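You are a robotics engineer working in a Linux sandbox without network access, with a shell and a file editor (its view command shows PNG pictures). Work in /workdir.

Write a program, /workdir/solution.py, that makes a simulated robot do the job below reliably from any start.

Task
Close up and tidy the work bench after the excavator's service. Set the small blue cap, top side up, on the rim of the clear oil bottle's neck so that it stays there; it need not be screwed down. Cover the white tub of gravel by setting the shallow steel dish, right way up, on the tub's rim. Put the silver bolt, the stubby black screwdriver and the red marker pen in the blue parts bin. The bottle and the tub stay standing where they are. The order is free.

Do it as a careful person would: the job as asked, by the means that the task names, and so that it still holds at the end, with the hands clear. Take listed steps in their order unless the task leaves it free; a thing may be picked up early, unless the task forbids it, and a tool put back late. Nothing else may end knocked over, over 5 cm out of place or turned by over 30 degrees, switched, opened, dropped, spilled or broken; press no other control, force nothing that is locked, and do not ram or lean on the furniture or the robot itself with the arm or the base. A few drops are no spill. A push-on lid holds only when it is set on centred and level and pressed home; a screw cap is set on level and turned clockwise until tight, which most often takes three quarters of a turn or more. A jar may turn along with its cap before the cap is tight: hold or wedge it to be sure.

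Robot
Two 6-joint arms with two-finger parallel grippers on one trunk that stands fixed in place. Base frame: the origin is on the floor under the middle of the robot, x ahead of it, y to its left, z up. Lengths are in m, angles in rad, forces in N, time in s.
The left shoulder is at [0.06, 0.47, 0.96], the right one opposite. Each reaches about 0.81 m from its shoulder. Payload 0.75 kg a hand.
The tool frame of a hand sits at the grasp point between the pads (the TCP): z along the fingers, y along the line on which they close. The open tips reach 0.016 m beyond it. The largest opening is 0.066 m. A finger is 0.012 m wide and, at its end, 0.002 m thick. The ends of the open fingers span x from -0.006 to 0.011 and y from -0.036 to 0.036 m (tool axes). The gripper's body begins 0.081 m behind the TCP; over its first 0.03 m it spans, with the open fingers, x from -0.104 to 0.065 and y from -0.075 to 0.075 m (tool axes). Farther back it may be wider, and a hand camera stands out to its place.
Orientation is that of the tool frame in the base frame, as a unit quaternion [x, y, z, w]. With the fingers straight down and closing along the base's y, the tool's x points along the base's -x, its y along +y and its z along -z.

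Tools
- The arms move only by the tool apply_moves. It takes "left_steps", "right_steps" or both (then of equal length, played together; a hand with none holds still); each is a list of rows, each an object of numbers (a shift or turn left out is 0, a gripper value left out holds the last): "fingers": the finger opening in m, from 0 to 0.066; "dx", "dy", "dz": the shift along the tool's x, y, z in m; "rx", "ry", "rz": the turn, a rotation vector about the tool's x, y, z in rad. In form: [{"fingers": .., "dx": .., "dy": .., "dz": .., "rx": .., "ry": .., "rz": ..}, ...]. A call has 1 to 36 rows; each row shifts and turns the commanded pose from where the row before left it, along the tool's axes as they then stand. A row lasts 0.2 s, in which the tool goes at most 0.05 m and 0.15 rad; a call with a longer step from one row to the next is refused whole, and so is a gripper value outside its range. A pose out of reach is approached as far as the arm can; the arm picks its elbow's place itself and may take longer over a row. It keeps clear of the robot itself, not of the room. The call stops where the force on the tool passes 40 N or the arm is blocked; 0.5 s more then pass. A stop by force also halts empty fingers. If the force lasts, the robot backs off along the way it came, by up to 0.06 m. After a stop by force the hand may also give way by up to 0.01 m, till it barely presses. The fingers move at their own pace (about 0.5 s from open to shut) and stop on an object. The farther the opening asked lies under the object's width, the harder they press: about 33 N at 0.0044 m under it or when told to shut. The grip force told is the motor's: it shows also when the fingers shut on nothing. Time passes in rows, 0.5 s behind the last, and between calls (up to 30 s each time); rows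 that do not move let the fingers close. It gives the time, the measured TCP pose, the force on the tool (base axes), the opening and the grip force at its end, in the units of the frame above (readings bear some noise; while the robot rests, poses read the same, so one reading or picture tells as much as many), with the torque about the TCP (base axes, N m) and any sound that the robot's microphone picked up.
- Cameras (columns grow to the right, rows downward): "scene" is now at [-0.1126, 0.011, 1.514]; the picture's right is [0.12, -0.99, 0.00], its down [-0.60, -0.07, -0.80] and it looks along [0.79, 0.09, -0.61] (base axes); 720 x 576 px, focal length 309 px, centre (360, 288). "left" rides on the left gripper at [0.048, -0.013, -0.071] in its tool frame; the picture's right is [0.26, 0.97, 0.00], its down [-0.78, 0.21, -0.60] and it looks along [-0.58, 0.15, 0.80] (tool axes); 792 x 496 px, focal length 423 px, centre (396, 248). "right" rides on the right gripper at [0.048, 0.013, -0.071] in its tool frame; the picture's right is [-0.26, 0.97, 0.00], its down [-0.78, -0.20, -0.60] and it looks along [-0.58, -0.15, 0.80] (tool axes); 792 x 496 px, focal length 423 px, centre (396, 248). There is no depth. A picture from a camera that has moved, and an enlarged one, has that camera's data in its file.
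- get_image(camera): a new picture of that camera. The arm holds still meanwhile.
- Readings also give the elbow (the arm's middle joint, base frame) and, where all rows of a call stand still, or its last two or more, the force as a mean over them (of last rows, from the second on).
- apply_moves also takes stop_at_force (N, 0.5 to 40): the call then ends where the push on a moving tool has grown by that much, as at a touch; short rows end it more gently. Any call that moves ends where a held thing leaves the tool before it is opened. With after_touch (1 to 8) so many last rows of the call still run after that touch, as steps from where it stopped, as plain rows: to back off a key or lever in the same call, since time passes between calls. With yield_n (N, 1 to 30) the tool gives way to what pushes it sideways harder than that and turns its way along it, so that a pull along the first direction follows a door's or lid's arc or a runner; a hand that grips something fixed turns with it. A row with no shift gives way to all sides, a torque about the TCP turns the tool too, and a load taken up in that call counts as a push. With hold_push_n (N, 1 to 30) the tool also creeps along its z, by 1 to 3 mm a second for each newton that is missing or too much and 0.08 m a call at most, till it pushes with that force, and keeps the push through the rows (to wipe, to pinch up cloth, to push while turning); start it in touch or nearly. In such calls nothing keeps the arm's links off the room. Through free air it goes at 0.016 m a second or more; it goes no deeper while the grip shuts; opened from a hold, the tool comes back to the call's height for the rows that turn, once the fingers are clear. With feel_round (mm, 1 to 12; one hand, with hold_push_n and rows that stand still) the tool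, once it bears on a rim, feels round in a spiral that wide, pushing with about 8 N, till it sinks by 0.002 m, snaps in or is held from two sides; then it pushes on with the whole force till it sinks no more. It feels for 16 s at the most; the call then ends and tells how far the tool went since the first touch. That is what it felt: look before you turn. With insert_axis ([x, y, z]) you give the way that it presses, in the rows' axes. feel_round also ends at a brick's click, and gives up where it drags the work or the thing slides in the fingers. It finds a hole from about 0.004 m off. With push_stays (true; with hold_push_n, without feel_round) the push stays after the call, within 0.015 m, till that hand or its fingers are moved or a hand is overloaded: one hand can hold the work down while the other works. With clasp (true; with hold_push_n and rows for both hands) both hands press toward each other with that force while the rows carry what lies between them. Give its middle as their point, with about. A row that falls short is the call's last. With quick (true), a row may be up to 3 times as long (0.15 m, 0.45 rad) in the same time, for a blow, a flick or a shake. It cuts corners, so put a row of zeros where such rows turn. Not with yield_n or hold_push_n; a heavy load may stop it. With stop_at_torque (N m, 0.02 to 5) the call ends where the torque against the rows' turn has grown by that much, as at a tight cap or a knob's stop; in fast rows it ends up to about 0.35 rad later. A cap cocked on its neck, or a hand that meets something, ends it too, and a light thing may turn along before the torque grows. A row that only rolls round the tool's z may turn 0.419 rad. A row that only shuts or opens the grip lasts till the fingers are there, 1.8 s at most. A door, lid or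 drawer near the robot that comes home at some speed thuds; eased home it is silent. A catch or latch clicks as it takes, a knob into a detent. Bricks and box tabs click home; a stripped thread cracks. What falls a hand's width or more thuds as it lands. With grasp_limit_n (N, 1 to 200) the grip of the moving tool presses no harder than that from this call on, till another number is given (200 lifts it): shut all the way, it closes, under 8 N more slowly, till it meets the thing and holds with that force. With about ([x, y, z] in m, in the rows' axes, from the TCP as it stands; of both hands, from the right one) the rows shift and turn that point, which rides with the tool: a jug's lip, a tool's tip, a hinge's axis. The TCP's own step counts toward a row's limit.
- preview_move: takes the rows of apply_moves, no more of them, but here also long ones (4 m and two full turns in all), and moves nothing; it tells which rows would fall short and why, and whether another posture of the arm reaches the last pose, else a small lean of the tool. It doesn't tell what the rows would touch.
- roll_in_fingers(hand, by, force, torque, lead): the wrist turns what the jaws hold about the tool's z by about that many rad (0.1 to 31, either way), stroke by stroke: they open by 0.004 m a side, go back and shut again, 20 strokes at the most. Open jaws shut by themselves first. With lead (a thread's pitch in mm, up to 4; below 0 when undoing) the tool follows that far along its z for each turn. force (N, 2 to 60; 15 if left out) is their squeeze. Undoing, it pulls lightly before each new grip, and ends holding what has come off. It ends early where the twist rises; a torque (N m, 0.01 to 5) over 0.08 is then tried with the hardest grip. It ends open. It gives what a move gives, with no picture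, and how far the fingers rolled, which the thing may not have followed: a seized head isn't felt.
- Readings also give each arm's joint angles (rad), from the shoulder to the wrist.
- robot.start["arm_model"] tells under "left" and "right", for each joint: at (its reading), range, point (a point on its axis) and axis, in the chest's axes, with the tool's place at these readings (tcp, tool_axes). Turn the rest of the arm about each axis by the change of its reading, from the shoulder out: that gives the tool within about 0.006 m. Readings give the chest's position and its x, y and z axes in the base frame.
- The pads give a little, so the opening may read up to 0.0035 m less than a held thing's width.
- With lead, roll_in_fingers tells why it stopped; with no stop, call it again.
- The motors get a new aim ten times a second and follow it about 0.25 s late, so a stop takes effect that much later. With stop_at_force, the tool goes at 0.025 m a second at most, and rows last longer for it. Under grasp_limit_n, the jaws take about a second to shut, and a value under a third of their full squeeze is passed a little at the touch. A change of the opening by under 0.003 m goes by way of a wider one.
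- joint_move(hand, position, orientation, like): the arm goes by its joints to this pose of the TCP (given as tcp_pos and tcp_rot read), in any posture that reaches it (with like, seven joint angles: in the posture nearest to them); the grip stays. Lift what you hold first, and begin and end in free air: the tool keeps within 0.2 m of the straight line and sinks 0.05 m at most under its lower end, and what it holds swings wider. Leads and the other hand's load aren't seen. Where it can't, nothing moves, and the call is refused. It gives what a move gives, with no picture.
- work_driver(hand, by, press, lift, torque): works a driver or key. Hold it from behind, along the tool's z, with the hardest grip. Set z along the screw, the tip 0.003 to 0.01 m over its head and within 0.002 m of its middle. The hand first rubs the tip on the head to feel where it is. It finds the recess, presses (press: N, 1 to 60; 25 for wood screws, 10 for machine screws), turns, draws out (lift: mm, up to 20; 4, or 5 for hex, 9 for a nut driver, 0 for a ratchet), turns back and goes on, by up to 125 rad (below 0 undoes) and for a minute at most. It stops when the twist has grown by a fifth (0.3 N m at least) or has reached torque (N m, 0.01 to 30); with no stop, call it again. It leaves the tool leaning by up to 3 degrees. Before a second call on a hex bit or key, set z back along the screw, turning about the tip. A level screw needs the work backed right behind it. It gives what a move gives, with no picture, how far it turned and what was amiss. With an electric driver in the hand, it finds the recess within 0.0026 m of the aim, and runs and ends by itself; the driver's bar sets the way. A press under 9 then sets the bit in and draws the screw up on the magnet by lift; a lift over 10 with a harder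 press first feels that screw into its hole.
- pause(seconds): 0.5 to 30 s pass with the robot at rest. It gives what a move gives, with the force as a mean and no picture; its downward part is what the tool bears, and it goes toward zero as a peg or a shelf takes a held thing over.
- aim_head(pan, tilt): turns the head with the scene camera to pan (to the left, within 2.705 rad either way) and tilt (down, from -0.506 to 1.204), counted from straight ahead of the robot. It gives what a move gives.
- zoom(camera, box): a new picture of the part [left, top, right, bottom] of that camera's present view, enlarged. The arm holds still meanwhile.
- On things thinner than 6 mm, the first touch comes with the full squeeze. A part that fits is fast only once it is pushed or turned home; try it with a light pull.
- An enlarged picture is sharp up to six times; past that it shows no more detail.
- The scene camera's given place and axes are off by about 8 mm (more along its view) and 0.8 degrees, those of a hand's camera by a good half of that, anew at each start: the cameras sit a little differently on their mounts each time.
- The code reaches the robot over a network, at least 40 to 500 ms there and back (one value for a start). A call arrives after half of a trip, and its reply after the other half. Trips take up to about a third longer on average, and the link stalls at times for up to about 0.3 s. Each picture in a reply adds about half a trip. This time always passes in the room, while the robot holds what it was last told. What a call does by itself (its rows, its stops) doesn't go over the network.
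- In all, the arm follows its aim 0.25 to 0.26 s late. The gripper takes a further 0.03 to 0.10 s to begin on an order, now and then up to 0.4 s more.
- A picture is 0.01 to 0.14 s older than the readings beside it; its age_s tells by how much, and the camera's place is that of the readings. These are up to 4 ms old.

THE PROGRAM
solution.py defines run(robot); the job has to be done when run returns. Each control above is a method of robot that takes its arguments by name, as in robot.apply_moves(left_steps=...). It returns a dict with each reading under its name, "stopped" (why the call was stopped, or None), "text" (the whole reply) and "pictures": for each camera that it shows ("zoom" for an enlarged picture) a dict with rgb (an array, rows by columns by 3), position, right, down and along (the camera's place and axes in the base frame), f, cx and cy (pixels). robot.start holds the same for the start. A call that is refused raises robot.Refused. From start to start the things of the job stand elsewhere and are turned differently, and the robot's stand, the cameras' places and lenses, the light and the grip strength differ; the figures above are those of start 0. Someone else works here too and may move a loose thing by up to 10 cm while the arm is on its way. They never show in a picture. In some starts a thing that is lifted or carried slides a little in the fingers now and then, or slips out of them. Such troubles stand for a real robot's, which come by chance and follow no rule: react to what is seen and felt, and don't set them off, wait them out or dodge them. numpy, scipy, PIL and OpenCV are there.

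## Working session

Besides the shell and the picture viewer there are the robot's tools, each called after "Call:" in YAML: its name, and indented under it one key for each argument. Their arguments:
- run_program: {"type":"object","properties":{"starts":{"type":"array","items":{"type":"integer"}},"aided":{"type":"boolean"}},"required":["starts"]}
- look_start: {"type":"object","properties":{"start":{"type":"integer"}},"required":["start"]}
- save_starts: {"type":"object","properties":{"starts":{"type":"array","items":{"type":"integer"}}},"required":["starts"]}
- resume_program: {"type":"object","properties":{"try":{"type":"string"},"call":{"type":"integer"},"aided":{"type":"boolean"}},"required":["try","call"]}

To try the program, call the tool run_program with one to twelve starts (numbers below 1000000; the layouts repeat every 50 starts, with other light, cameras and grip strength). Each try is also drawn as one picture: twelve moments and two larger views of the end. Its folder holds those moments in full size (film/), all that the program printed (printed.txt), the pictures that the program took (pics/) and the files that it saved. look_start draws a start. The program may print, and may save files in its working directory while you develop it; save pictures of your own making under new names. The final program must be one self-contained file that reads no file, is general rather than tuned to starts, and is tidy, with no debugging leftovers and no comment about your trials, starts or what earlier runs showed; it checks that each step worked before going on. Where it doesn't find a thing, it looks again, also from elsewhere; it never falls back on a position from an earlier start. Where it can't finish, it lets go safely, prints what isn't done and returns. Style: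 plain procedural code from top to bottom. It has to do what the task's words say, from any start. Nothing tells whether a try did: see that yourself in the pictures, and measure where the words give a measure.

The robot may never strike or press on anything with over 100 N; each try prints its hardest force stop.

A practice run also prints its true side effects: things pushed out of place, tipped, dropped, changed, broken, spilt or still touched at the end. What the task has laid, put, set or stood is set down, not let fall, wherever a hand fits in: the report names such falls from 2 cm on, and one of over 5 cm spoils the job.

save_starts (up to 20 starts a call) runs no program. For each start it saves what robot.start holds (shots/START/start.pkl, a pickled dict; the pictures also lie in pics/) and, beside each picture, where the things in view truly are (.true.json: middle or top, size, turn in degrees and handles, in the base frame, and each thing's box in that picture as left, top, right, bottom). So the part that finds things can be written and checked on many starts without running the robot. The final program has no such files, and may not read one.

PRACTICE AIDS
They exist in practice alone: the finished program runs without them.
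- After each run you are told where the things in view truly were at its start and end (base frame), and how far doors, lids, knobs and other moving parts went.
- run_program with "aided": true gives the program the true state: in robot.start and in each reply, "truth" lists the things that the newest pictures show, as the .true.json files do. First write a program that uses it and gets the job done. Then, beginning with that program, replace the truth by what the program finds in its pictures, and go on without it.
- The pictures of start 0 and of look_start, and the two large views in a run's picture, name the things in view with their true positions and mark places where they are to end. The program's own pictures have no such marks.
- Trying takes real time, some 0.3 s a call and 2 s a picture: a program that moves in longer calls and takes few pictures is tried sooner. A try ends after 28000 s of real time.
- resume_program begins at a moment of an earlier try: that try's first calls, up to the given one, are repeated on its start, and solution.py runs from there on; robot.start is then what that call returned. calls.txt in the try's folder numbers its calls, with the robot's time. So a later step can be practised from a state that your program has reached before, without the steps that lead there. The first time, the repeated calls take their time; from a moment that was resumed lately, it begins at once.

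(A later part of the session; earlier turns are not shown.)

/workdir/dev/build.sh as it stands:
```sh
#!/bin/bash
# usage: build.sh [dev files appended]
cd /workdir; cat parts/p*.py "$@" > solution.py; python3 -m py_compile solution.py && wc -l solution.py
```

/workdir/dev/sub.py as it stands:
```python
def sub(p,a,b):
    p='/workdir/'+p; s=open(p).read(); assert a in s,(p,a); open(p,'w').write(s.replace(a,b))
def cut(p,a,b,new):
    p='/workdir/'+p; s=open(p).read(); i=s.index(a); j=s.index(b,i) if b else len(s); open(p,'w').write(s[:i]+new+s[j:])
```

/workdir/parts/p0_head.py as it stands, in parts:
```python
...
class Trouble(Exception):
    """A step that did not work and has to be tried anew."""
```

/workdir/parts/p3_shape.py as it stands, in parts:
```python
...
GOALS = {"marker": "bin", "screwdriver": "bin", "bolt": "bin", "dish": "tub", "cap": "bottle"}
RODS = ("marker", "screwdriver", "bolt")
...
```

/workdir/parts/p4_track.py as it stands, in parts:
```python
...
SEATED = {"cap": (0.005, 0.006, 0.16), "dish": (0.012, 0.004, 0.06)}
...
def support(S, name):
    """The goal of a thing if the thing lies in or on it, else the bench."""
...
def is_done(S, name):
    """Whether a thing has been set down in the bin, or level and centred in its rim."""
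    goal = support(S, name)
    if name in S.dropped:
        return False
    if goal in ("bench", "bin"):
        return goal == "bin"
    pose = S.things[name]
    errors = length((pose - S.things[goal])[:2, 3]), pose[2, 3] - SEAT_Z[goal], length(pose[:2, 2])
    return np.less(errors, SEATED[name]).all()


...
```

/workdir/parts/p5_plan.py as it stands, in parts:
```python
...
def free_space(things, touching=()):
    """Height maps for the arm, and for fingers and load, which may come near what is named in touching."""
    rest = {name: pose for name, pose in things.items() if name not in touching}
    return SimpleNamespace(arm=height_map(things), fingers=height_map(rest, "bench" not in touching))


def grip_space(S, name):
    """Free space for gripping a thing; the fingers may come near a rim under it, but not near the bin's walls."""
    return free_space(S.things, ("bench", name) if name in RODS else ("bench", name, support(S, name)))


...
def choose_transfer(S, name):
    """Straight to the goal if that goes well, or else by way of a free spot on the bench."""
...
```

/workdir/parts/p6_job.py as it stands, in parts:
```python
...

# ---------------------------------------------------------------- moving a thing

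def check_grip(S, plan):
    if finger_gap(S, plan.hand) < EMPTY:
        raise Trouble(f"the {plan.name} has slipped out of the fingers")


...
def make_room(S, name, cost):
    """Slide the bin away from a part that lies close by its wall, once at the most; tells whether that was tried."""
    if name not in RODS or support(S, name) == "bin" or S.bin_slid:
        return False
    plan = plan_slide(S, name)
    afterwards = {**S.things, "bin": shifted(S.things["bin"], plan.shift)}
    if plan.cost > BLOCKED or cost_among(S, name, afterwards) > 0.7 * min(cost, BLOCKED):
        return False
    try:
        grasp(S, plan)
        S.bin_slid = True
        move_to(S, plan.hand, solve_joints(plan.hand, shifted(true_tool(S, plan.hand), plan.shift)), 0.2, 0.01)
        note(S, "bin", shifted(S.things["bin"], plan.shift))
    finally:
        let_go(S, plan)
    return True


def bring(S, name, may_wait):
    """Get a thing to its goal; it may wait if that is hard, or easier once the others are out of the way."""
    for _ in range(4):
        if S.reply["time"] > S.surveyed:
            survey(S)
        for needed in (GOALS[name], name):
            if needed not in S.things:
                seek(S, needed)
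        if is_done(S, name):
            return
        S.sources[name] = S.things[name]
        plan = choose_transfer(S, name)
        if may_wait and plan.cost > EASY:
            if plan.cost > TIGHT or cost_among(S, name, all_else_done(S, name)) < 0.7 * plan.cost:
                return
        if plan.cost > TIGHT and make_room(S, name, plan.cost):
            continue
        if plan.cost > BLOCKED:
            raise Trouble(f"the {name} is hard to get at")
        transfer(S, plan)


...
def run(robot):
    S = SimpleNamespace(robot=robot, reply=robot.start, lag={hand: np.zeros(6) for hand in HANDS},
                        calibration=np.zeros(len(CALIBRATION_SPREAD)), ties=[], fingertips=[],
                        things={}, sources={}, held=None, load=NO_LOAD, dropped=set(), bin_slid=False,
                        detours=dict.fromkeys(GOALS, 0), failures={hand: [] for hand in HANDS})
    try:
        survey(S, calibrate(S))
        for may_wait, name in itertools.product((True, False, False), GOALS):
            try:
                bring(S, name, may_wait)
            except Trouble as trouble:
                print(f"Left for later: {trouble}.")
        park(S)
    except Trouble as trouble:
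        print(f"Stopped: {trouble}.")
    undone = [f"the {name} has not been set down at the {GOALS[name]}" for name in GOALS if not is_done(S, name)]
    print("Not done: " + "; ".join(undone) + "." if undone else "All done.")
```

Call:
run_program:
  starts: [0,1,3,5,7,9]
  aided: true

```text
start 0: the program ran to its end; ended at 970 s after 486 calls; force stops 0; side effects: oil bottle/cap on the floor; oil bottle/cap was dropped, not set down; marker was dropped, not set down; stubby screwdriver was dropped, not set down; marker pen was let fall 12 cm into its place; stubby screwdriver was let fall 16 cm into its place; picture: runs/026_start0/film.png
truly, at the start (base frame, m): lid middle [0.54, -0.4, 0.908], turned -90.0 degrees; bottle of hydraulic oil middle [0.448, -0.296, 0.994], turned 173.0 degrees; steel parts dish middle [0.652, 0.054, 0.921], turned -89.0 degrees; tub of model gravel middle [0.409, -0.094, 0.943], turned -33.0 degrees; marker pen middle [0.444, 0.399, 0.909], turned 176.0 degrees; parts bin middle [0.457, 0.252, 0.962], turned 91.0 degrees; stubby screwdriver middle [0.472, 0.115, 0.916], turned -47.0 degrees; bolt middle [0.413, 0.034, 0.909], turned 6.0 degrees; kitchen scale tare button middle [0.634, 0.455, 0.919], slid to -0.0 (shut 0.0, open 0.002)
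truly, at the end (base frame, m): bottle of hydraulic oil middle [0.448, -0.296, 0.994], turned 173.0 degrees; steel parts dish middle [0.41, -0.094, 0.996], turned -93.0 degrees; tub of model gravel middle [0.409, -0.093, 0.943], turned -32.0 degrees; marker pen middle [0.415, 0.242, 0.914], turned -148.0 degrees; parts bin middle [0.457, 0.252, 0.962], turned 91.0 degrees; stubby screwdriver middle [0.519, 0.248, 0.913], turned -3.0 degrees; bolt middle [0.431, 0.275, 0.919], turned -101.0 degrees; kitchen scale tare button middle [0.634, 0.455, 0.919], slid to -0.0 (shut 0.0, open 0.002)
truly, parts that move: kitchen scale tare button slides from 0 (shut) to 2 (open) mm: -0 at the start, -0 to -0 on the way, -0 at the end; left bench drawer slides from 0 (shut) to 340 (open) mm: 0 at the start, 0 to 0 on the way, 0 at the end; charger start key slides from 0 (shut) to 2 (open) mm: -0 at the start, -0 to -0 on the way, -0 at the end; right bench drawer slides from 0 (shut) to 340 (open) mm: 0 at the start, 0 to 0 on the way, 0 at the end; oil flow dial turns from -120 (shut) to 120 (open) degrees: 0 at the start, 0 to 0 on the way, 0 at the end; right stick sideways turns from 0 (shut) to 25 (open) degrees: -0 at the start, -0 to -0 on the way, -0 at the end; right stick turns from 0 (shut) to 25 (open) degrees: 0 at the start, 0 to 0 on the way, 0 at the end; right track lever turns from 0 (shut) to 25 (open) degrees: 0 at the start, 0 to 0 on the way, 0 at the end
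Starting over: the marker has slipped out of the fingers.
Starting over: the screwdriver has slipped out of the fingers.
Starting over: the bolt has slipped out of the fingers.
Starting over: the bolt has slipped out of the fingers.
Starting over: the dish has slipped out of the fingers.
Starting over: the cap has slipped out of the fingers.
Left for later: the cap is nowhere to be seen.
Left for later: the screwdriver is hard to get at.
Left for later: the cap is nowhere to be seen.
Left for later: the screwdriver is hard to get at.
Left for later: the cap is nowhere to be seen.
Not done: the screwdriver has not been set down at the bin; the cap has not been set down at the bottle.

start 1: the program ran to its end; ended at 802 s after 490 calls; force stops 0; side effects: oil bottle/cap on the floor; oil bottle/cap was dropped, not set down; nut dish bolt8 was dropped, not set down; bolt was let fall 13 cm into its place; picture: runs/026_start1/film.png
truly, at the start (base frame, m): lid middle [0.49, -0.45, 0.908], turned -90.0 degrees; bottle of hydraulic oil middle [0.603, -0.368, 0.994], turned 33.0 degrees; steel parts dish middle [0.581, 0.005, 0.921], turned 115.0 degrees; tub of model gravel middle [0.408, -0.178, 0.943], turned -103.0 degrees; marker pen middle [0.365, 0.429, 0.909], turned -33.0 degrees; parts bin middle [0.434, 0.236, 0.962], turned 77.0 degrees; stubby screwdriver middle [0.339, 0.068, 0.916], turned -106.0 degrees; bolt middle [0.415, -0.063, 0.909], turned -122.0 degrees; kitchen scale tare button middle [0.584, 0.405, 0.919], slid to -0.0 (shut 0.0, open 0.002); right bench drawer middle [0.468, -0.32, 0.789], slid to 0.0 (shut 0.0, open 0.34); kitchen scale middle [0.67, 0.46, 0.909], turned -90.0 degrees
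truly, at the end (base frame, m): bottle of hydraulic oil middle [0.603, -0.368, 0.994], turned 33.0 degrees; steel parts dish middle [0.408, -0.18, 0.996], turned 34.0 degrees; tub of model gravel middle [0.408, -0.179, 0.943], turned -102.0 degrees; marker pen middle [0.448, 0.235, 0.912], turned 87.0 degrees; parts bin middle [0.435, 0.236, 0.962], turned 77.0 degrees; stubby screwdriver middle [0.468, 0.22, 0.92], turned -98.0 degrees; bolt middle [0.435, 0.271, 0.921], turned -137.0 degrees; kitchen scale tare button middle [0.584, 0.405, 0.919], slid to -0.0 (shut 0.0, open 0.002)
truly, parts that move: kitchen scale tare button slides from 0 (shut) to 2 (open) mm: -0 at the start, -0 to -0 on the way, -0 at the end; right bench drawer slides from 0 (shut) to 340 (open) mm: 0 at the start, 0 to 0 on the way, 0 at the end; left bench drawer slides from 0 (shut) to 340 (open) mm: 0 at the start, 0 to 0 on the way, 0 at the end; charger start key slides from 0 (shut) to 2 (open) mm: -0 at the start, -0 to -0 on the way, -0 at the end; oil flow dial turns from -120 (shut) to 120 (open) degrees: 0 at the start, 0 to 0 on the way, 0 at the end; transmitter power switch slides from -12 (shut) to 0 (open) mm: -0 at the start, -0 to -0 on the way, -0 at the end; right stick sideways turns from 0 (shut) to 25 (open) degrees: -0 at the start, -0 to -0 on the way, -0 at the end; right stick turns from 0 (shut) to 25 (open) degrees: 0 at the start, 0 to 0 on the way, 0 at the end
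Starting over: the marker is not where it was.
Starting over: the marker has slipped out of the fingers.
Starting over: the screwdriver has slipped out of the fingers.
Starting over: the bolt has slipped out of the fingers.
Starting over: the dish has slipped out of the fingers.
Starting over: the cap has slipped out of the fingers.
Left for later: the cap is nowhere to be seen.
Left for later: the bolt is hard to get at.
Left for later: the cap is nowhere to be seen.
Left for later: the bolt is hard to get at.
Left for later: the cap is nowhere to be seen.
Not done: the bolt has not been set down at the bin; the cap has not been set down at the bottle.

start 3: the program ran to its end; ended at 2879 s after 2026 calls; force stops 1, the hardest at 40 N; side effects: stubby screwdriver was dropped, not set down; stubby screwdriver was let fall 13 cm into its place; picture: runs/026_start3/film.png
truly, at the start (base frame, m): lid middle [0.44, -0.4, 0.908], turned -90.0 degrees; bottle of hydraulic oil middle [0.532, -0.3, 0.994], turned 35.0 degrees; steel parts dish middle [0.52, 0.06, 0.921], turned -90.0 degrees; tub of model gravel middle [0.493, -0.106, 0.943], turned -25.0 degrees; marker pen middle [0.428, 0.427, 0.909], turned -103.0 degrees; parts bin middle [0.388, 0.248, 0.962], turned 94.0 degrees; stubby screwdriver middle [0.365, 0.046, 0.916], turned 59.0 degrees; bolt middle [0.304, -0.029, 0.909], turned 178.0 degrees; kitchen scale tare button middle [0.534, 0.455, 0.919], slid to -0.0 (shut 0.0, open 0.002); kitchen scale middle [0.62, 0.51, 0.909], turned -90.0 degrees; left bench drawer middle [0.418, 0.315, 0.789], slid to 0.0 (shut 0.0, open 0.34); right bench drawer middle [0.418, -0.27, 0.789], slid to 0.0 (shut 0.0, open 0.34)
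truly, at the end (base frame, m): lid middle [0.338, -0.541, 0.908], turned -71.0 degrees; bottle of hydraulic oil middle [0.533, -0.301, 0.994], turned 35.0 degrees; steel parts dish middle [0.491, -0.108, 0.996], turned -139.0 degrees; tub of model gravel middle [0.493, -0.106, 0.943], turned -25.0 degrees; marker pen middle [0.444, 0.267, 0.912], turned -35.0 degrees; parts bin middle [0.391, 0.247, 0.962], turned 95.0 degrees; stubby screwdriver middle [0.466, 0.235, 0.922], turned 70.0 degrees; bolt middle [0.385, 0.233, 0.912], turned -77.0 degrees; kitchen scale tare button middle [0.534, 0.455, 0.919], slid to -0.0 (shut 0.0, open 0.002); kitchen scale middle [0.62, 0.51, 0.909], turned -90.0 degrees
truly, parts that move: kitchen scale tare button slides from 0 (shut) to 2 (open) mm: -0 at the start, -0 to -0 on the way, -0 at the end; left bench drawer slides from 0 (shut) to 340 (open) mm: 0 at the start, 0 to 0 on the way, 0 at the end; right bench drawer slides from 0 (shut) to 340 (open) mm: 0 at the start, 0 to 0 on the way, 0 at the end; charger start key slides from 0 (shut) to 2 (open) mm: -0 at the start, -0 to -0 on the way, -0 at the end; oil flow dial turns from -120 (shut) to 120 (open) degrees: 0 at the start, 0 to 0 on the way, 0 at the end; transmitter power switch slides from -12 (shut) to 0 (open) mm: -0 at the start, -0 to -0 on the way, -0 at the end; right stick turns from 0 (shut) to 25 (open) degrees: 0 at the start, 0 to 0 on the way, 0 at the end; left stick turns from 0 (shut) to 25 (open) degrees: 0 at the start, 0 to 0 on the way, 0 at the end
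er needs another grip.
Starting over: the screwdriver has moved.
Starting over: the bolt has slipped out of the fingers.
Starting over: the dish has slipped out of the fingers.
Starting over: the cap has slipped out of the fingers.
Trying again: the cap does not come to rest where it should.
Trying again: the cap and the neck are not both in sight.
Trying again: the cap and the neck are not both in sight.
Trying again: the cap and the neck are not both in sight.
Trying again: the cap and the neck are not both in sight.
Trying again: the cap and the neck are not both in sight.
Trying again: the cap and the neck are not both in sight.
Trying again: the cap and the neck are not both in sight.
Trying again: the cap and the neck are not both in sight.
Starting over: the screwdriver needs another grip.
Starting over: the screwdriver has moved.
Starting over: the screwdriver has moved.
Starting over: the screwdriver needs another grip.
Trying again: the cap does not come to rest where it should.
Trying again: the cap and the neck are not both in sight.
Trying again: the cap does not come to rest where it should.
Trying again: the cap and the neck are not both in sight.
Trying again: the cap and the neck are not both in sight.
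Trying again: the cap and the neck are not both in sight.
Trying again: the cap and the neck are not both in sight.
Trying again: the cap and the neck are not both in sight.
Trying again: the cap and the neck are not both in sight.
Trying again: the cap and the neck are not both in sight.
Trying again: the cap and the neck are not both in sight.
Trying again: the cap and the neck are not both in sight.
Left for later: the screwdriver is hard to get at.
Trying again: the cap and the neck are not both in sight.
Trying again: the cap and the neck are not both in sight.
Trying again: the cap and the neck are not both in sight.
Trying again: the cap does not come to rest where it should.
Trying again: the cap and the neck are not both in sight.
Trying again: the cap and the neck are not both in sight.
Trying again: the cap and the neck are not both in sight.
Trying again: the cap and the neck are not both in sight.
Trying again: the cap and the neck are not both in sight.
Trying again: the cap and the neck are not both in sight.
Trying again: the cap and the neck are not both in sight.
Trying again: the cap and the neck are not both in sight.
Not done: the screwdriver has not been set down at the bin; the cap has not been set down at the bottle.

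start 5: the program ran to its end; ended at 3519 s after 3213 calls; force stops 0; side effects: stubby screwdriver was dropped, not set down; nut dish bolt8 was dropped, not set down; stubby screwdriver was let fall 15 cm into its place; bolt was let fall 12 cm into its place; picture: runs/026_start5/film.png
truly, at the start (base frame, m): lid middle [0.54, -0.45, 0.908], turned -90.0 degrees; bottle of hydraulic oil middle [0.42, -0.379, 0.994], turned 154.0 degrees; steel parts dish middle [0.62, 0.01, 0.921], turned -90.0 degrees; tub of model gravel middle [0.58, -0.171, 0.943], turned -50.0 degrees; marker pen middle [0.416, 0.358, 0.909], turned -174.0 degrees; parts bin middle [0.576, 0.228, 0.962], turned -87.0 degrees; stubby screwdriver middle [0.474, 0.091, 0.916], turned -165.0 degrees; bolt middle [0.467, -0.014, 0.909], turned -100.0 degrees; kitchen scale tare button middle [0.634, 0.405, 0.919], slid to -0.0 (shut 0.0, open 0.002)
truly, at the end (base frame, m): lid middle [0.56, 0.012, 0.908], turned -133.0 degrees; bottle of hydraulic oil middle [0.426, -0.377, 0.994], turned 154.0 degrees; steel parts dish middle [0.58, -0.172, 0.996], turned -112.0 degrees; tub of model gravel middle [0.58, -0.171, 0.943], turned -50.0 degrees; marker pen middle [0.546, 0.282, 0.912], turned 5.0 degrees; parts bin middle [0.576, 0.228, 0.962], turned -87.0 degrees; stubby screwdriver middle [0.542, 0.224, 0.92], turned -76.0 degrees; bolt middle [0.597, 0.205, 0.911], turned 111.0 degrees; kitchen scale tare button middle [0.634, 0.405, 0.919], slid to -0.0 (shut 0.0, open 0.002)
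truly, parts that move: kitchen scale tare button slides from 0 (shut) to 2 (open) mm: -0 at the start, -0 to -0 on the way, -0 at the end; left bench drawer slides from 0 (shut) to 340 (open) mm: 0 at the start, 0 to 0 on the way, 0 at the end; charger start key slides from 0 (shut) to 2 (open) mm: -0 at the start, -0 to -0 on the way, -0 at the end; right bench drawer slides from 0 (shut) to 340 (open) mm: 0 at the start, 0 to 0 on the way, 0 at the end; right stick sideways turns from 0 (shut) to 25 (open) degrees: -0 at the start, -0 to -0 on the way, -0 at the end; left stick sideways turns from 0 (shut) to 25 (open) degrees: -0 at the start, -0 to -0 on the way, -0 at the end; oil flow dial turns from -120 (shut) to 120 (open) degrees: 0 at the start, 0 to 0 on the way, 0 at the end; transmitter power switch slides from -12 (shut) to 0 (open) mm: -0 at the start, -0 to -0 on the way, -0 at the end
Starting over: the marker has slipped out of the fingers.
Starting over: the screwdriver has slipped out of the fingers.
Starting over: the bolt has slipped out of the fingers.
Starting over: the dish has slipped out of the fingers.
Starting over: the cap has slipped out of the fingers.
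Trying again: the cap does not come to rest where it should.
Trying again: the cap does not come to rest where it should.
Trying again: the cap does not come to rest where it should.
Trying again: the cap does not come to rest where it should.
Trying again: the cap does not come to rest where it should.
Trying again: the cap does not come to rest where it should.
Trying again: the cap does not come to rest where it should.
Trying again: the cap does not come to rest where it should.
Trying again: the cap does not come to rest where it should.
Trying again: the cap does not come to rest where it should.
Trying again: the cap does not come to rest where it should.
Trying again: the cap does not come to rest where it should.
Trying again: the cap does not come to rest where it should.
Trying again: the cap does not come to rest where it should.
Trying again: the cap and the neck are not both in sight.
Trying again: the cap does not come to rest where it should.
Trying again: the cap does not come to rest where it should.
Trying again: the cap does not come to rest where it should.
Trying again: the cap does not come to rest where it should.
Trying again: the cap does not come to rest where it should.
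Trying again: the cap does not come to rest where it should.
Trying again: the cap does not come to rest where it should.
Trying again: the cap does not come to rest where it should.
Trying again: the cap does not come to rest where it should.
Trying again: the cap does not come to rest where it should.
Trying again: the cap does not come to rest where it should.
Trying again: the cap does not come to rest where it should.
Trying again: the cap does not come to rest where it should.
Trying again: the cap does not come to rest where it should.
Trying again: the cap and the neck are not both in sight.
Trying again: the cap does not come to rest where it should.
Trying again: the cap does not come to rest where it should.
Trying again: the cap does not come to rest where it should.
Not done: the cap has not been set down at the bottle.

start 7: the program ran to its end; ended at 1032 s after 565 calls; force stops 0; side effects: dish tipped; stubby screwdriver on the floor; dish was dropped, not set down; bolt was let fall 3 cm into its place; picture: runs/026_start7/film.png
truly, at the start (base frame, m): lid middle [0.44, -0.4, 0.908], turned -90.0 degrees; bottle of hydraulic oil middle [0.38, -0.22, 0.994], turned 8.0 degrees; steel parts dish middle [0.51, 0.06, 0.921], turned -90.0 degrees; tub of model gravel middle [0.493, -0.089, 0.943], turned -4.0 degrees; marker pen middle [0.418, 0.507, 0.909], turned -143.0 degrees; parts bin middle [0.435, 0.292, 0.962], turned -88.0 degrees; stubby screwdriver middle [0.29, 0.123, 0.916], turned 110.0 degrees; bolt middle [0.331, -0.051, 0.909], turned -138.0 degrees; kitchen scale tare button middle [0.534, 0.455, 0.919], slid to -0.0 (shut 0.0, open 0.002); kitchen scale middle [0.62, 0.51, 0.909], turned -90.0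 degrees; left bench drawer middle [0.418, 0.315, 0.789], slid to 0.0 (shut 0.0, open 0.34); right bench drawer middle [0.418, -0.27, 0.789], slid to 0.0 (shut 0.0, open 0.34)
truly, at the end (base frame, m): lid middle [0.38, -0.22, 1.086], turned 166.0 degrees; bottle of hydraulic oil middle [0.38, -0.22, 0.994], turned 8.0 degrees; steel parts dish middle [0.499, 0.0, 0.96], turned -151.0 degrees; tub of model gravel middle [0.493, -0.094, 0.943], turned -4.0 degrees; marker pen middle [0.463, 0.285, 0.913], turned -50.0 degrees; parts bin middle [0.432, 0.29, 0.962], turned -88.0 degrees; bolt middle [0.407, 0.242, 0.912], turned -4.0 degrees; kitchen scale tare button middle [0.534, 0.455, 0.919], slid to -0.0 (shut 0.0, open 0.002); kitchen scale middle [0.62, 0.51, 0.909], turned -90.0 degrees; left bench drawer middle [0.418, 0.315, 0.789], slid to 0.0 (shut 0.0, open 0.34)
truly, parts that move: kitchen scale tare button slides from 0 (shut) to 2 (open) mm: -0 at the start, -0 to -0 on the way, -0 at the end; left bench drawer slides from 0 (shut) to 340 (open) mm: 0 at the start, 0 to 0 on the way, 0 at the end; right bench drawer slides from 0 (shut) to 340 (open) mm: 0 at the start, 0 to 0 on the way, 0 at the end; charger start key slides from 0 (shut) to 2 (open) mm: -0 at the start, -0 to -0 on the way, -0 at the end; oil flow dial turns from -120 (shut) to 120 (open) degrees: 0 at the start, 0 to 0 on the way, 0 at the end; transmitter power switch slides from -12 (shut) to 0 (open) mm: -0 at the start, -0 to -0 on the way, -0 at the end; right stick turns from 0 (shut) to 25 (open) degrees: 0 at the start, 0 to 0 on the way, 0 at the end; left stick turns from 0 (shut) to 25 (open) degrees: 0 at the start, 0 to 0 on the way, 0 at the end
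Starting over: the marker has slipped out of the fingers.
Starting over: the screwdriver has slipped out of the fingers.
Left for later: the screwdriver is nowhere to be seen.
Starting over: the bolt is not where it was.
Starting over: the bolt has slipped out of the fingers.
Starting over: the dish has slipped out of the fingers.
Left for later: the dish is nowhere to be seen.
Starting over: the cap has slipped out of the fingers.
Left for later: the screwdriver is nowhere to be seen.
Left for later: the bolt is hard to get at.
Left for later: the dish is nowhere to be seen.
Left for later: the screwdriver is nowhere to be seen.
Left for later: the bolt is hard to get at.
Left for later: the dish is nowhere to be seen.
Not done: the screwdriver has not been set down at the bin; the bolt has not been set down at the bin; the dish has not been set down at the tub.

start 9: the program ran to its end; ended at 1003 s after 555 calls; force stops 2, the hardest at 40 N; side effects: none; picture: runs/026_start9/film.png
truly, at the start (base frame, m): lid middle [0.49, -0.55, 0.908], turned -90.0 degrees; bottle of hydraulic oil middle [0.529, -0.434, 0.994], turned -85.0 degrees; steel parts dish middle [0.57, -0.09, 0.921], turned -90.0 degrees; tub of model gravel middle [0.43, -0.298, 0.943], turned -105.0 degrees; marker pen middle [0.367, 0.395, 0.909], turned 82.0 degrees; parts bin middle [0.486, 0.146, 0.962], turned 91.0 degrees; stubby screwdriver middle [0.341, 0.008, 0.916], turned -17.0 degrees; bolt middle [0.366, -0.187, 0.909], turned 164.0 degrees
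truly, at the end (base frame, m): lid middle [0.529, -0.434, 1.086], turned 151.0 degrees; bottle of hydraulic oil middle [0.529, -0.434, 0.994], turned -85.0 degrees; steel parts dish middle [0.431, -0.3, 0.996], turned -128.0 degrees; tub of model gravel middle [0.43, -0.298, 0.943], turned -105.0 degrees; marker pen middle [0.513, 0.158, 0.914], turned 53.0 degrees; parts bin middle [0.482, 0.154, 0.962], turned 88.0 degrees; stubby screwdriver middle [0.548, 0.143, 0.92], turned 70.0 degrees; bolt middle [0.446, 0.174, 0.91], turned 103.0 degrees; kitchen scale tare button middle [0.584, 0.305, 0.919], slid to -0.0 (shut 0.0, open 0.002); right bench drawer middle [0.468, -0.42, 0.789], slid to 0.0 (shut 0.0, open 0.34)
truly, parts that move: right bench drawer slides from 0 (shut) to 340 (open) mm: 0 at the start, 0 to 0 on the way, 0 at the end; kitchen scale tare button slides from 0 (shut) to 2 (open) mm: -0 at the start, -0 to -0 on the way, -0 at the end; left bench drawer slides from 0 (shut) to 340 (open) mm: 0 at the start, 0 to 0 on the way, 0 at the end; charger start key slides from 0 (shut) to 2 (open) mm: -0 at the start, -0 to -0 on the way, -0 at the end; oil flow dial turns from -120 (shut) to 120 (open) degrees: 0 at the start, 0 to 0 on the way, 0 at the end; transmitter power switch slides from -12 (shut) to 0 (open) mm: -0 at the start, -0 to -0 on the way, -0 at the end; right stick sideways turns from 0 (shut) to 25 (open) degrees: -0 at the start, -0 to -0 on the way, -0 at the end; right stick turns from 0 (shut) to 25 (open) degrees: 0 at the start, 0 to 0 on the way, 0 at the end
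Starting over: the marker is not where it was.
Starting over: the marker has slipped out of the fingers.
Starting over: the screwdriver has slipped out of the fingers.
Starting over: the bolt has slipped out of the fingers.
Trying again: the bin has moved.
Starting over: the dish has slipped out of the fingers.
Starting over: the cap has slipped out of the fingers.
All done.
```

```bash
cd /workdir; for d in runs/026_*; do echo == $d; grep -hE "FORCED|on rim|Trying|Left for|Stopped|Not done|Traceback|Error|^PLAN.* ([2-9][0-9]|[0-9]{3,}|inf)\.?[0-9]? \[" $d/trace.txt | sed -E 's/ @[0-9]+//g; s/ \[[^T]*T\[/ T[/' | cut -c1-150; done
```

```text
== runs/026_start0
    63 FORCED DROP marker over z 1.066 T[marker 0.464 0.250 0.912 yaw 60 tilt 54]
   138 FORCED DROP screwdriver way z 1.079 T[screwdriver 0.519 0.248 0.913 yaw -3 tilt 166]
PLAN 153 screwdriver left bin 77.4 T[screwdriver 0.519 0.248 0.913 yaw -3 tilt 166]
   181 FORCED DROP bolt way z 1.084 T[bolt 0.499 0.124 0.905 yaw -5 tilt 172]
   293 FORCED DROP dish over z 1.048 T[dish 0.404 -0.083 1.001 yaw -93 tilt 9]
   308 on rim dish err T[dish 0.404 -0.083 1.001 yaw -93 tilt 9] T[tub 0.409 -0.094 0.943 yaw -33 tilt 0]
   347 on rim dish err [ 3.3  3.1 -0.4] yaw 0 tilt 1/0 True T[dish 0.410 -0.094 0.996 yaw -93 tilt 0] T[tub 0.409 -0.093 0.943 yaw -32 tilt 0]
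   379 FORCED DROP cap low z 1.127 T[cap -0.096 -0.692 0.008 yaw -78 tilt 180]
   393 on rim cap NOT FOUND False T[cap -0.096 -0.692 0.008 yaw -78 tilt 180] T[bottle 0.448 -0.296 0.994 yaw 173 tilt 0]
Left for later: the cap is nowhere to be seen.
PLAN 425 screwdriver left bin 77.2 T[screwdriver 0.519 0.248 0.913 yaw -3 tilt 166]
Left for later: the screwdriver is hard to get at.
   428 on rim cap NOT FOUND False T[cap -0.096 -0.692 0.008 yaw -78 tilt 180] T[bottle 0.448 -0.296 0.994 yaw 173 tilt 0]
Left for later: the cap is nowhere to be seen.
PLAN 460 screwdriver left bin 77.2 T[screwdriver 0.519 0.248 0.913 yaw -3 tilt 166]
Left for later: the screwdriver is hard to get at.
   462 on rim cap NOT FOUND False T[cap -0.096 -0.692 0.008 yaw -78 tilt 180] T[bottle 0.448 -0.296 0.994 yaw 173 tilt 0]
Left for later: the cap is nowhere to be seen.
Not done: the screwdriver has not been set down at the bin; the cap has not been set down at the bottle.
== runs/026_start1
    79 FORCED DROP marker way z 1.040 T[marker 0.454 0.432 0.910 yaw -33 tilt 36]
   159 FORCED DROP screwdriver low z 0.951 T[screwdriver 0.492 0.219 0.920 yaw -119 tilt 0]
   244 FORCED DROP bolt over z 1.067 T[bolt 0.435 0.271 0.921 yaw -137 tilt 76]
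PLAN 260 bolt left bin 71.6 T[bolt 0.435 0.271 0.921 yaw -137 tilt 76]
   295 FORCED DROP dish low z 1.039 T[dish 0.400 -0.178 0.996 yaw 29 tilt 0]
   309 on rim dish err T[dish 0.400 -0.178 0.996 yaw 29 tilt 0] T[tub 0.408 -0.178 0.943 yaw -102 tilt 0]
   348 on rim dish err [8.3 4.9 0.1] yaw 0 tilt 0/0 True T[dish 0.408 -0.180 0.996 yaw 34 tilt 0] T[tub 0.408 -0.179 0.943 yaw -102 tilt 0]
   381 FORCED DROP cap low z 1.126 T[cap -0.527 -1.907 0.018 yaw -46 tilt 89]
   395 on rim cap NOT FOUND False T[cap -1.279 -0.619 0.008 yaw -176 tilt 180] T[bottle 0.603 -0.368 0.994 yaw 33 tilt 0]
Left for later: the cap is nowhere to be seen.
PLAN 428 bolt left bin 69.7 T[bolt 0.435 0.271 0.921 yaw -137 tilt 76]
Left for later: the bolt is hard to get at.
   430 on rim cap NOT FOUND False T[cap -1.279 -0.619 0.008 yaw -176 tilt 180] T[bottle 0.603 -0.368 0.994 yaw 33 tilt 0]
Left for later: the cap is nowhere to be seen.
PLAN 462 bolt left bin 69.7 T[bolt 0.435 0.271 0.921 yaw -137 tilt 76]
Left for later: the bolt is hard to get at.
   465 on rim cap NOT FOUND False T[cap -1.279 -0.619 0.008 yaw -176 tilt 180] T[bottle 0.603 -0.368 0.994 yaw 33 tilt 0]
Left for later: the cap is nowhere to be seen.
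Not done: the bolt has not been set down at the bin; the cap has not been set down at the bottle.
== runs/026_start3
    75 FORCED DROP marker way z 1.042 T[marker 0.455 0.474 0.908 yaw -105 tilt 54]
   153 FORCED DROP screwdriver over z 1.065 T[screwdriver 0.463 0.236 0.922 yaw 64 tilt 116]
PLAN 183 screwdriver left bin 20.0 T[screwdriver 0.463 0.236 0.922 yaw 64 tilt 115]
PLAN 208 screwdriver left bin 26.8 T[screwdriver 0.465 0.235 0.922 yaw 67 tilt 115]
   228 FORCED DROP bolt way z 1.058 T[bolt 0.319 0.122 0.908 yaw -10 tilt 60]
   311 FORCED DROP dish way z 1.062 T[dish 0.513 0.051 0.921 yaw -94 tilt 0]
   363 on rim dish err [ 2.8 -3.1 -1. ] yaw 0 tilt 1/0 True T[dish 0.491 -0.108 0.996 yaw -139 tilt 0] T[tub 0.493 -0.106 0.943 yaw -25 tilt 0]
   394 FORCED DROP cap way z 1.040 T[cap 0.441 -0.379 0.908 yaw 117 tilt 180]
Trying again: the cap does not come to rest where it should.
Trying again: the cap and the neck are not both in sight.
Trying again: the cap and the neck are not both in sight.
Trying again: the cap and the neck are not both in sight.
Trying again: the cap and the neck are not both in sight.
Trying again: the cap and the neck are not both in sight.
Trying again: the cap and the neck are not both in sight.
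Trying again: the cap and the neck are not both in sight.
Trying again: the cap and the neck are not both in sight.
PLAN 803 screwdriver left bin 28.3 T[screwdriver 0.465 0.235 0.922 yaw 67 tilt 115]
PLAN 819 screwdriver left bin 32.2 T[screwdriver 0.465 0.235 0.922 yaw 67 tilt 115]
PLAN 841 screwdriver left bin 37.4 T[screwdriver 0.465 0.235 0.922 yaw 69 tilt 115]
PLAN 865 screwdriver left bin 43.2 T[screwdriver 0.466 0.235 0.922 yaw 70 tilt 116]
Trying again: the cap does not come to rest where it should.
Trying again: the cap and the neck are not both in sight.
Trying again: the cap does not come to rest where it should.
Trying again: the cap and the neck are not both in sight.
Trying again: the cap and the neck are not both in sight.
Trying again: the cap and the neck are not both in sight.
Trying again: the cap and the neck are not both in sight.
Trying again: the cap and the neck are not both in sight.
Trying again: the cap and the neck are not both in sight.
Trying again: the cap and the neck are not both in sight.
Trying again: the cap and the neck are not both in sight.
Trying again: the cap and the neck are not both in sight.
PLAN 1523 screwdriver left bin 45.5 T[screwdriver 0.466 0.235 0.922 yaw 70 tilt 116]
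Left for later: the screwdriver is hard to get at.
Trying again: the cap and the neck are not both in sight.
Trying again: the cap and the neck are not both in sight.
Trying again: the cap and the neck are not both in sight.
Trying again: the cap does not come to rest where it should.
Trying again: the cap and the neck are not both in sight.
Trying again: the cap and the neck are not both in sight.
Trying again: the cap and the neck are not both in sight.
Trying again: the cap and the neck are not both in sight.
Trying again: the cap and the neck are not both in sight.
Trying again: the cap and the neck are not both in sight.
Trying again: the cap and the neck are not both in sight.
Trying again: the cap and the neck are not both in sight.
Not done: the screwdriver has not been set down at the bin; the cap has not been set down at the bottle.
== runs/026_start5
    63 FORCED DROP marker over z 1.065 T[marker 0.523 0.223 0.913 yaw 126 tilt 0]
   148 FORCED DROP screwdriver way z 1.091 T[screwdriver 0.547 0.216 0.920 yaw -67 tilt 0]
   232 FORCED DROP bolt over z 1.065 T[bolt 0.619 0.205 0.911 yaw 104 tilt 60]
   323 FORCED DROP dish over z 1.049 T[dish 0.579 -0.176 0.996 yaw -110 tilt 0]
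   338 on rim dish err T[dish 0.579 -0.176 0.996 yaw -110 tilt 0] T[tub 0.580 -0.171 0.943 yaw -50 tilt 0]
   374 on rim dish err [ 2.3 -1.  -1.1] yaw 0 tilt 1/0 True T[dish 0.580 -0.172 0.996 yaw -112 tilt 0] T[tub 0.580 -0.171 0.943 yaw -50 tilt 0]
   408 FORCED DROP cap way z 1.065 T[cap 0.494 -0.446 0.908 yaw -104 tilt 180]
   422 on rim cap NOT FOUND False T[cap 0.494 -0.446 0.908 yaw -104 tilt 180] T[bottle 0.420 -0.379 0.994 yaw 154 tilt 0]
Trying again: the cap does not come to rest where it should.
Trying again: the cap does not come to rest where it should.
Trying again: the cap does not come to rest where it should.
Trying again: the cap does not come to rest where it should.
Trying again: the cap does not come to rest where it should.
Trying again: the cap does not come to rest where it should.
Trying again: the cap does not come to rest where it should.
Trying again: the cap does not come to rest where it should.
Trying again: the cap does not come to rest where it should.
Trying again: the cap does not come to rest where it should.
Trying again: the cap does not come to rest where it should.
Trying again: the cap does not come to rest where it should.
Trying again: the cap does not come to rest where it should.
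Trying again: the cap does not come to rest where it should.
Trying again: the cap and the neck are not both in sight.
Trying again: the cap does not come to rest where it should.
Trying again: the cap does not come to rest where it should.
Trying again: the cap does not come to rest where it should.
Trying again: the cap does not come to rest where it should.
Trying again: the cap does not come to rest where it should.
Trying again: the cap does not come to rest where it should.
Trying again: the cap does not come to rest where it should.
Trying again: the cap does not come to rest where it should.
Trying again: the cap does not come to rest where it should.
Trying again: the cap does not come to rest where it should.
Trying again: the cap does not come to rest where it should.
Trying again: the cap does not come to rest where it should.
Trying again: the cap does not come to rest where it should.
Trying again: the cap does not come to rest where it should.
Trying again: the cap and the neck are not both in sight.
Trying again: the cap does not come to rest where it should.
Trying again: the cap does not come to rest where it should.
Trying again: the cap does not come to rest where it should.
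Not done: the cap has not been set down at the bottle.
== runs/026_start7
    63 FORCED DROP marker way z 1.086 T[marker 0.422 0.523 0.908 yaw 88 tilt 145]
   144 FORCED DROP screwdriver way z 1.046 T[screwdriver 0.879 0.469 0.010 yaw -172 tilt 154]
Left for later: the screwdriver is nowhere to be seen.
   228 FORCED DROP bolt low z 0.956 T[bolt 0.407 0.242 0.912 yaw -4 tilt 60]
PLAN 245 bolt left bin 72.8 T[bolt 0.407 0.242 0.912 yaw -4 tilt 60]
   273 FORCED DROP dish way z 1.050 T[dish 0.499 0.000 0.960 yaw -151 tilt 62]
   288 on rim dish NOT FOUND False T[dish 0.499 0.000 0.960 yaw -151 tilt 62] T[tub 0.493 -0.094 0.943 yaw -4 tilt 0]
Left for later: the dish is nowhere to be seen.
   344 FORCED DROP cap way z 1.033 T[cap 0.437 -0.405 0.908 yaw -91 tilt 0]
   413 on rim cap err [ 3.1  0.2 -0.5] yaw 0 tilt 1/0 True T[cap 0.380 -0.220 1.086 yaw 166 tilt 0] T[bottle 0.380 -0.220 0.994 yaw 8 tilt 0]
Left for later: the screwdriver is nowhere to be seen.
PLAN 460 bolt left bin 71.6 T[bolt 0.407 0.242 0.912 yaw -4 tilt 60]
Left for later: the bolt is hard to get at.
   463 on rim dish NOT FOUND False T[dish 0.499 0.000 0.960 yaw -151 tilt 62] T[tub 0.493 -0.094 0.943 yaw -4 tilt 0]
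Left for later: the dish is nowhere to be seen.
Left for later: the screwdriver is nowhere to be seen.
PLAN 531 bolt left bin 71.8 T[bolt 0.407 0.242 0.912 yaw -4 tilt 60]
Left for later: the bolt is hard to get at.
   534 on rim dish NOT FOUND False T[dish 0.499 0.000 0.960 yaw -151 tilt 62] T[tub 0.493 -0.094 0.943 yaw -4 tilt 0]
Left for later: the dish is nowhere to be seen.
Not done: the screwdriver has not been set down at the bin; the bolt has not been set down at the bin; the dish has not been set down at the tub.
== runs/026_start9
    74 FORCED DROP marker way z 1.097 T[marker 0.423 0.306 0.910 yaw -92 tilt 36]
   159 FORCED DROP screwdriver low z 0.952 T[screwdriver 0.453 0.136 0.922 yaw -111 tilt 9]
   259 FORCED DROP bolt way z 1.044 T[bolt 0.484 -0.035 0.908 yaw 10 tilt 60]
Trying again: the bin has moved.
   393 FORCED DROP dish over z 1.059 T[dish 0.424 -0.301 0.996 yaw -100 tilt 0]
   408 on rim dish err T[dish 0.424 -0.301 0.996 yaw -100 tilt 0] T[tub 0.430 -0.298 0.943 yaw -105 tilt 0]
   446 on rim dish err [ 2.6  0.4 -1.4] yaw 0 tilt 1/0 True T[dish 0.431 -0.300 0.996 yaw -128 tilt 0] T[tub 0.430 -0.298 0.943 yaw -105 tilt 0]
   475 FORCED DROP cap way z 1.041 T[cap 0.497 -0.550 0.908 yaw -88 tilt 0]
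   546 on rim cap err [ 2.7  0.9 -0.8] yaw 0 tilt 1/0 True T[cap 0.529 -0.434 1.086 yaw 151 tilt 0] T[bottle 0.529 -0.434 0.994 yaw -85 tilt 0]
```

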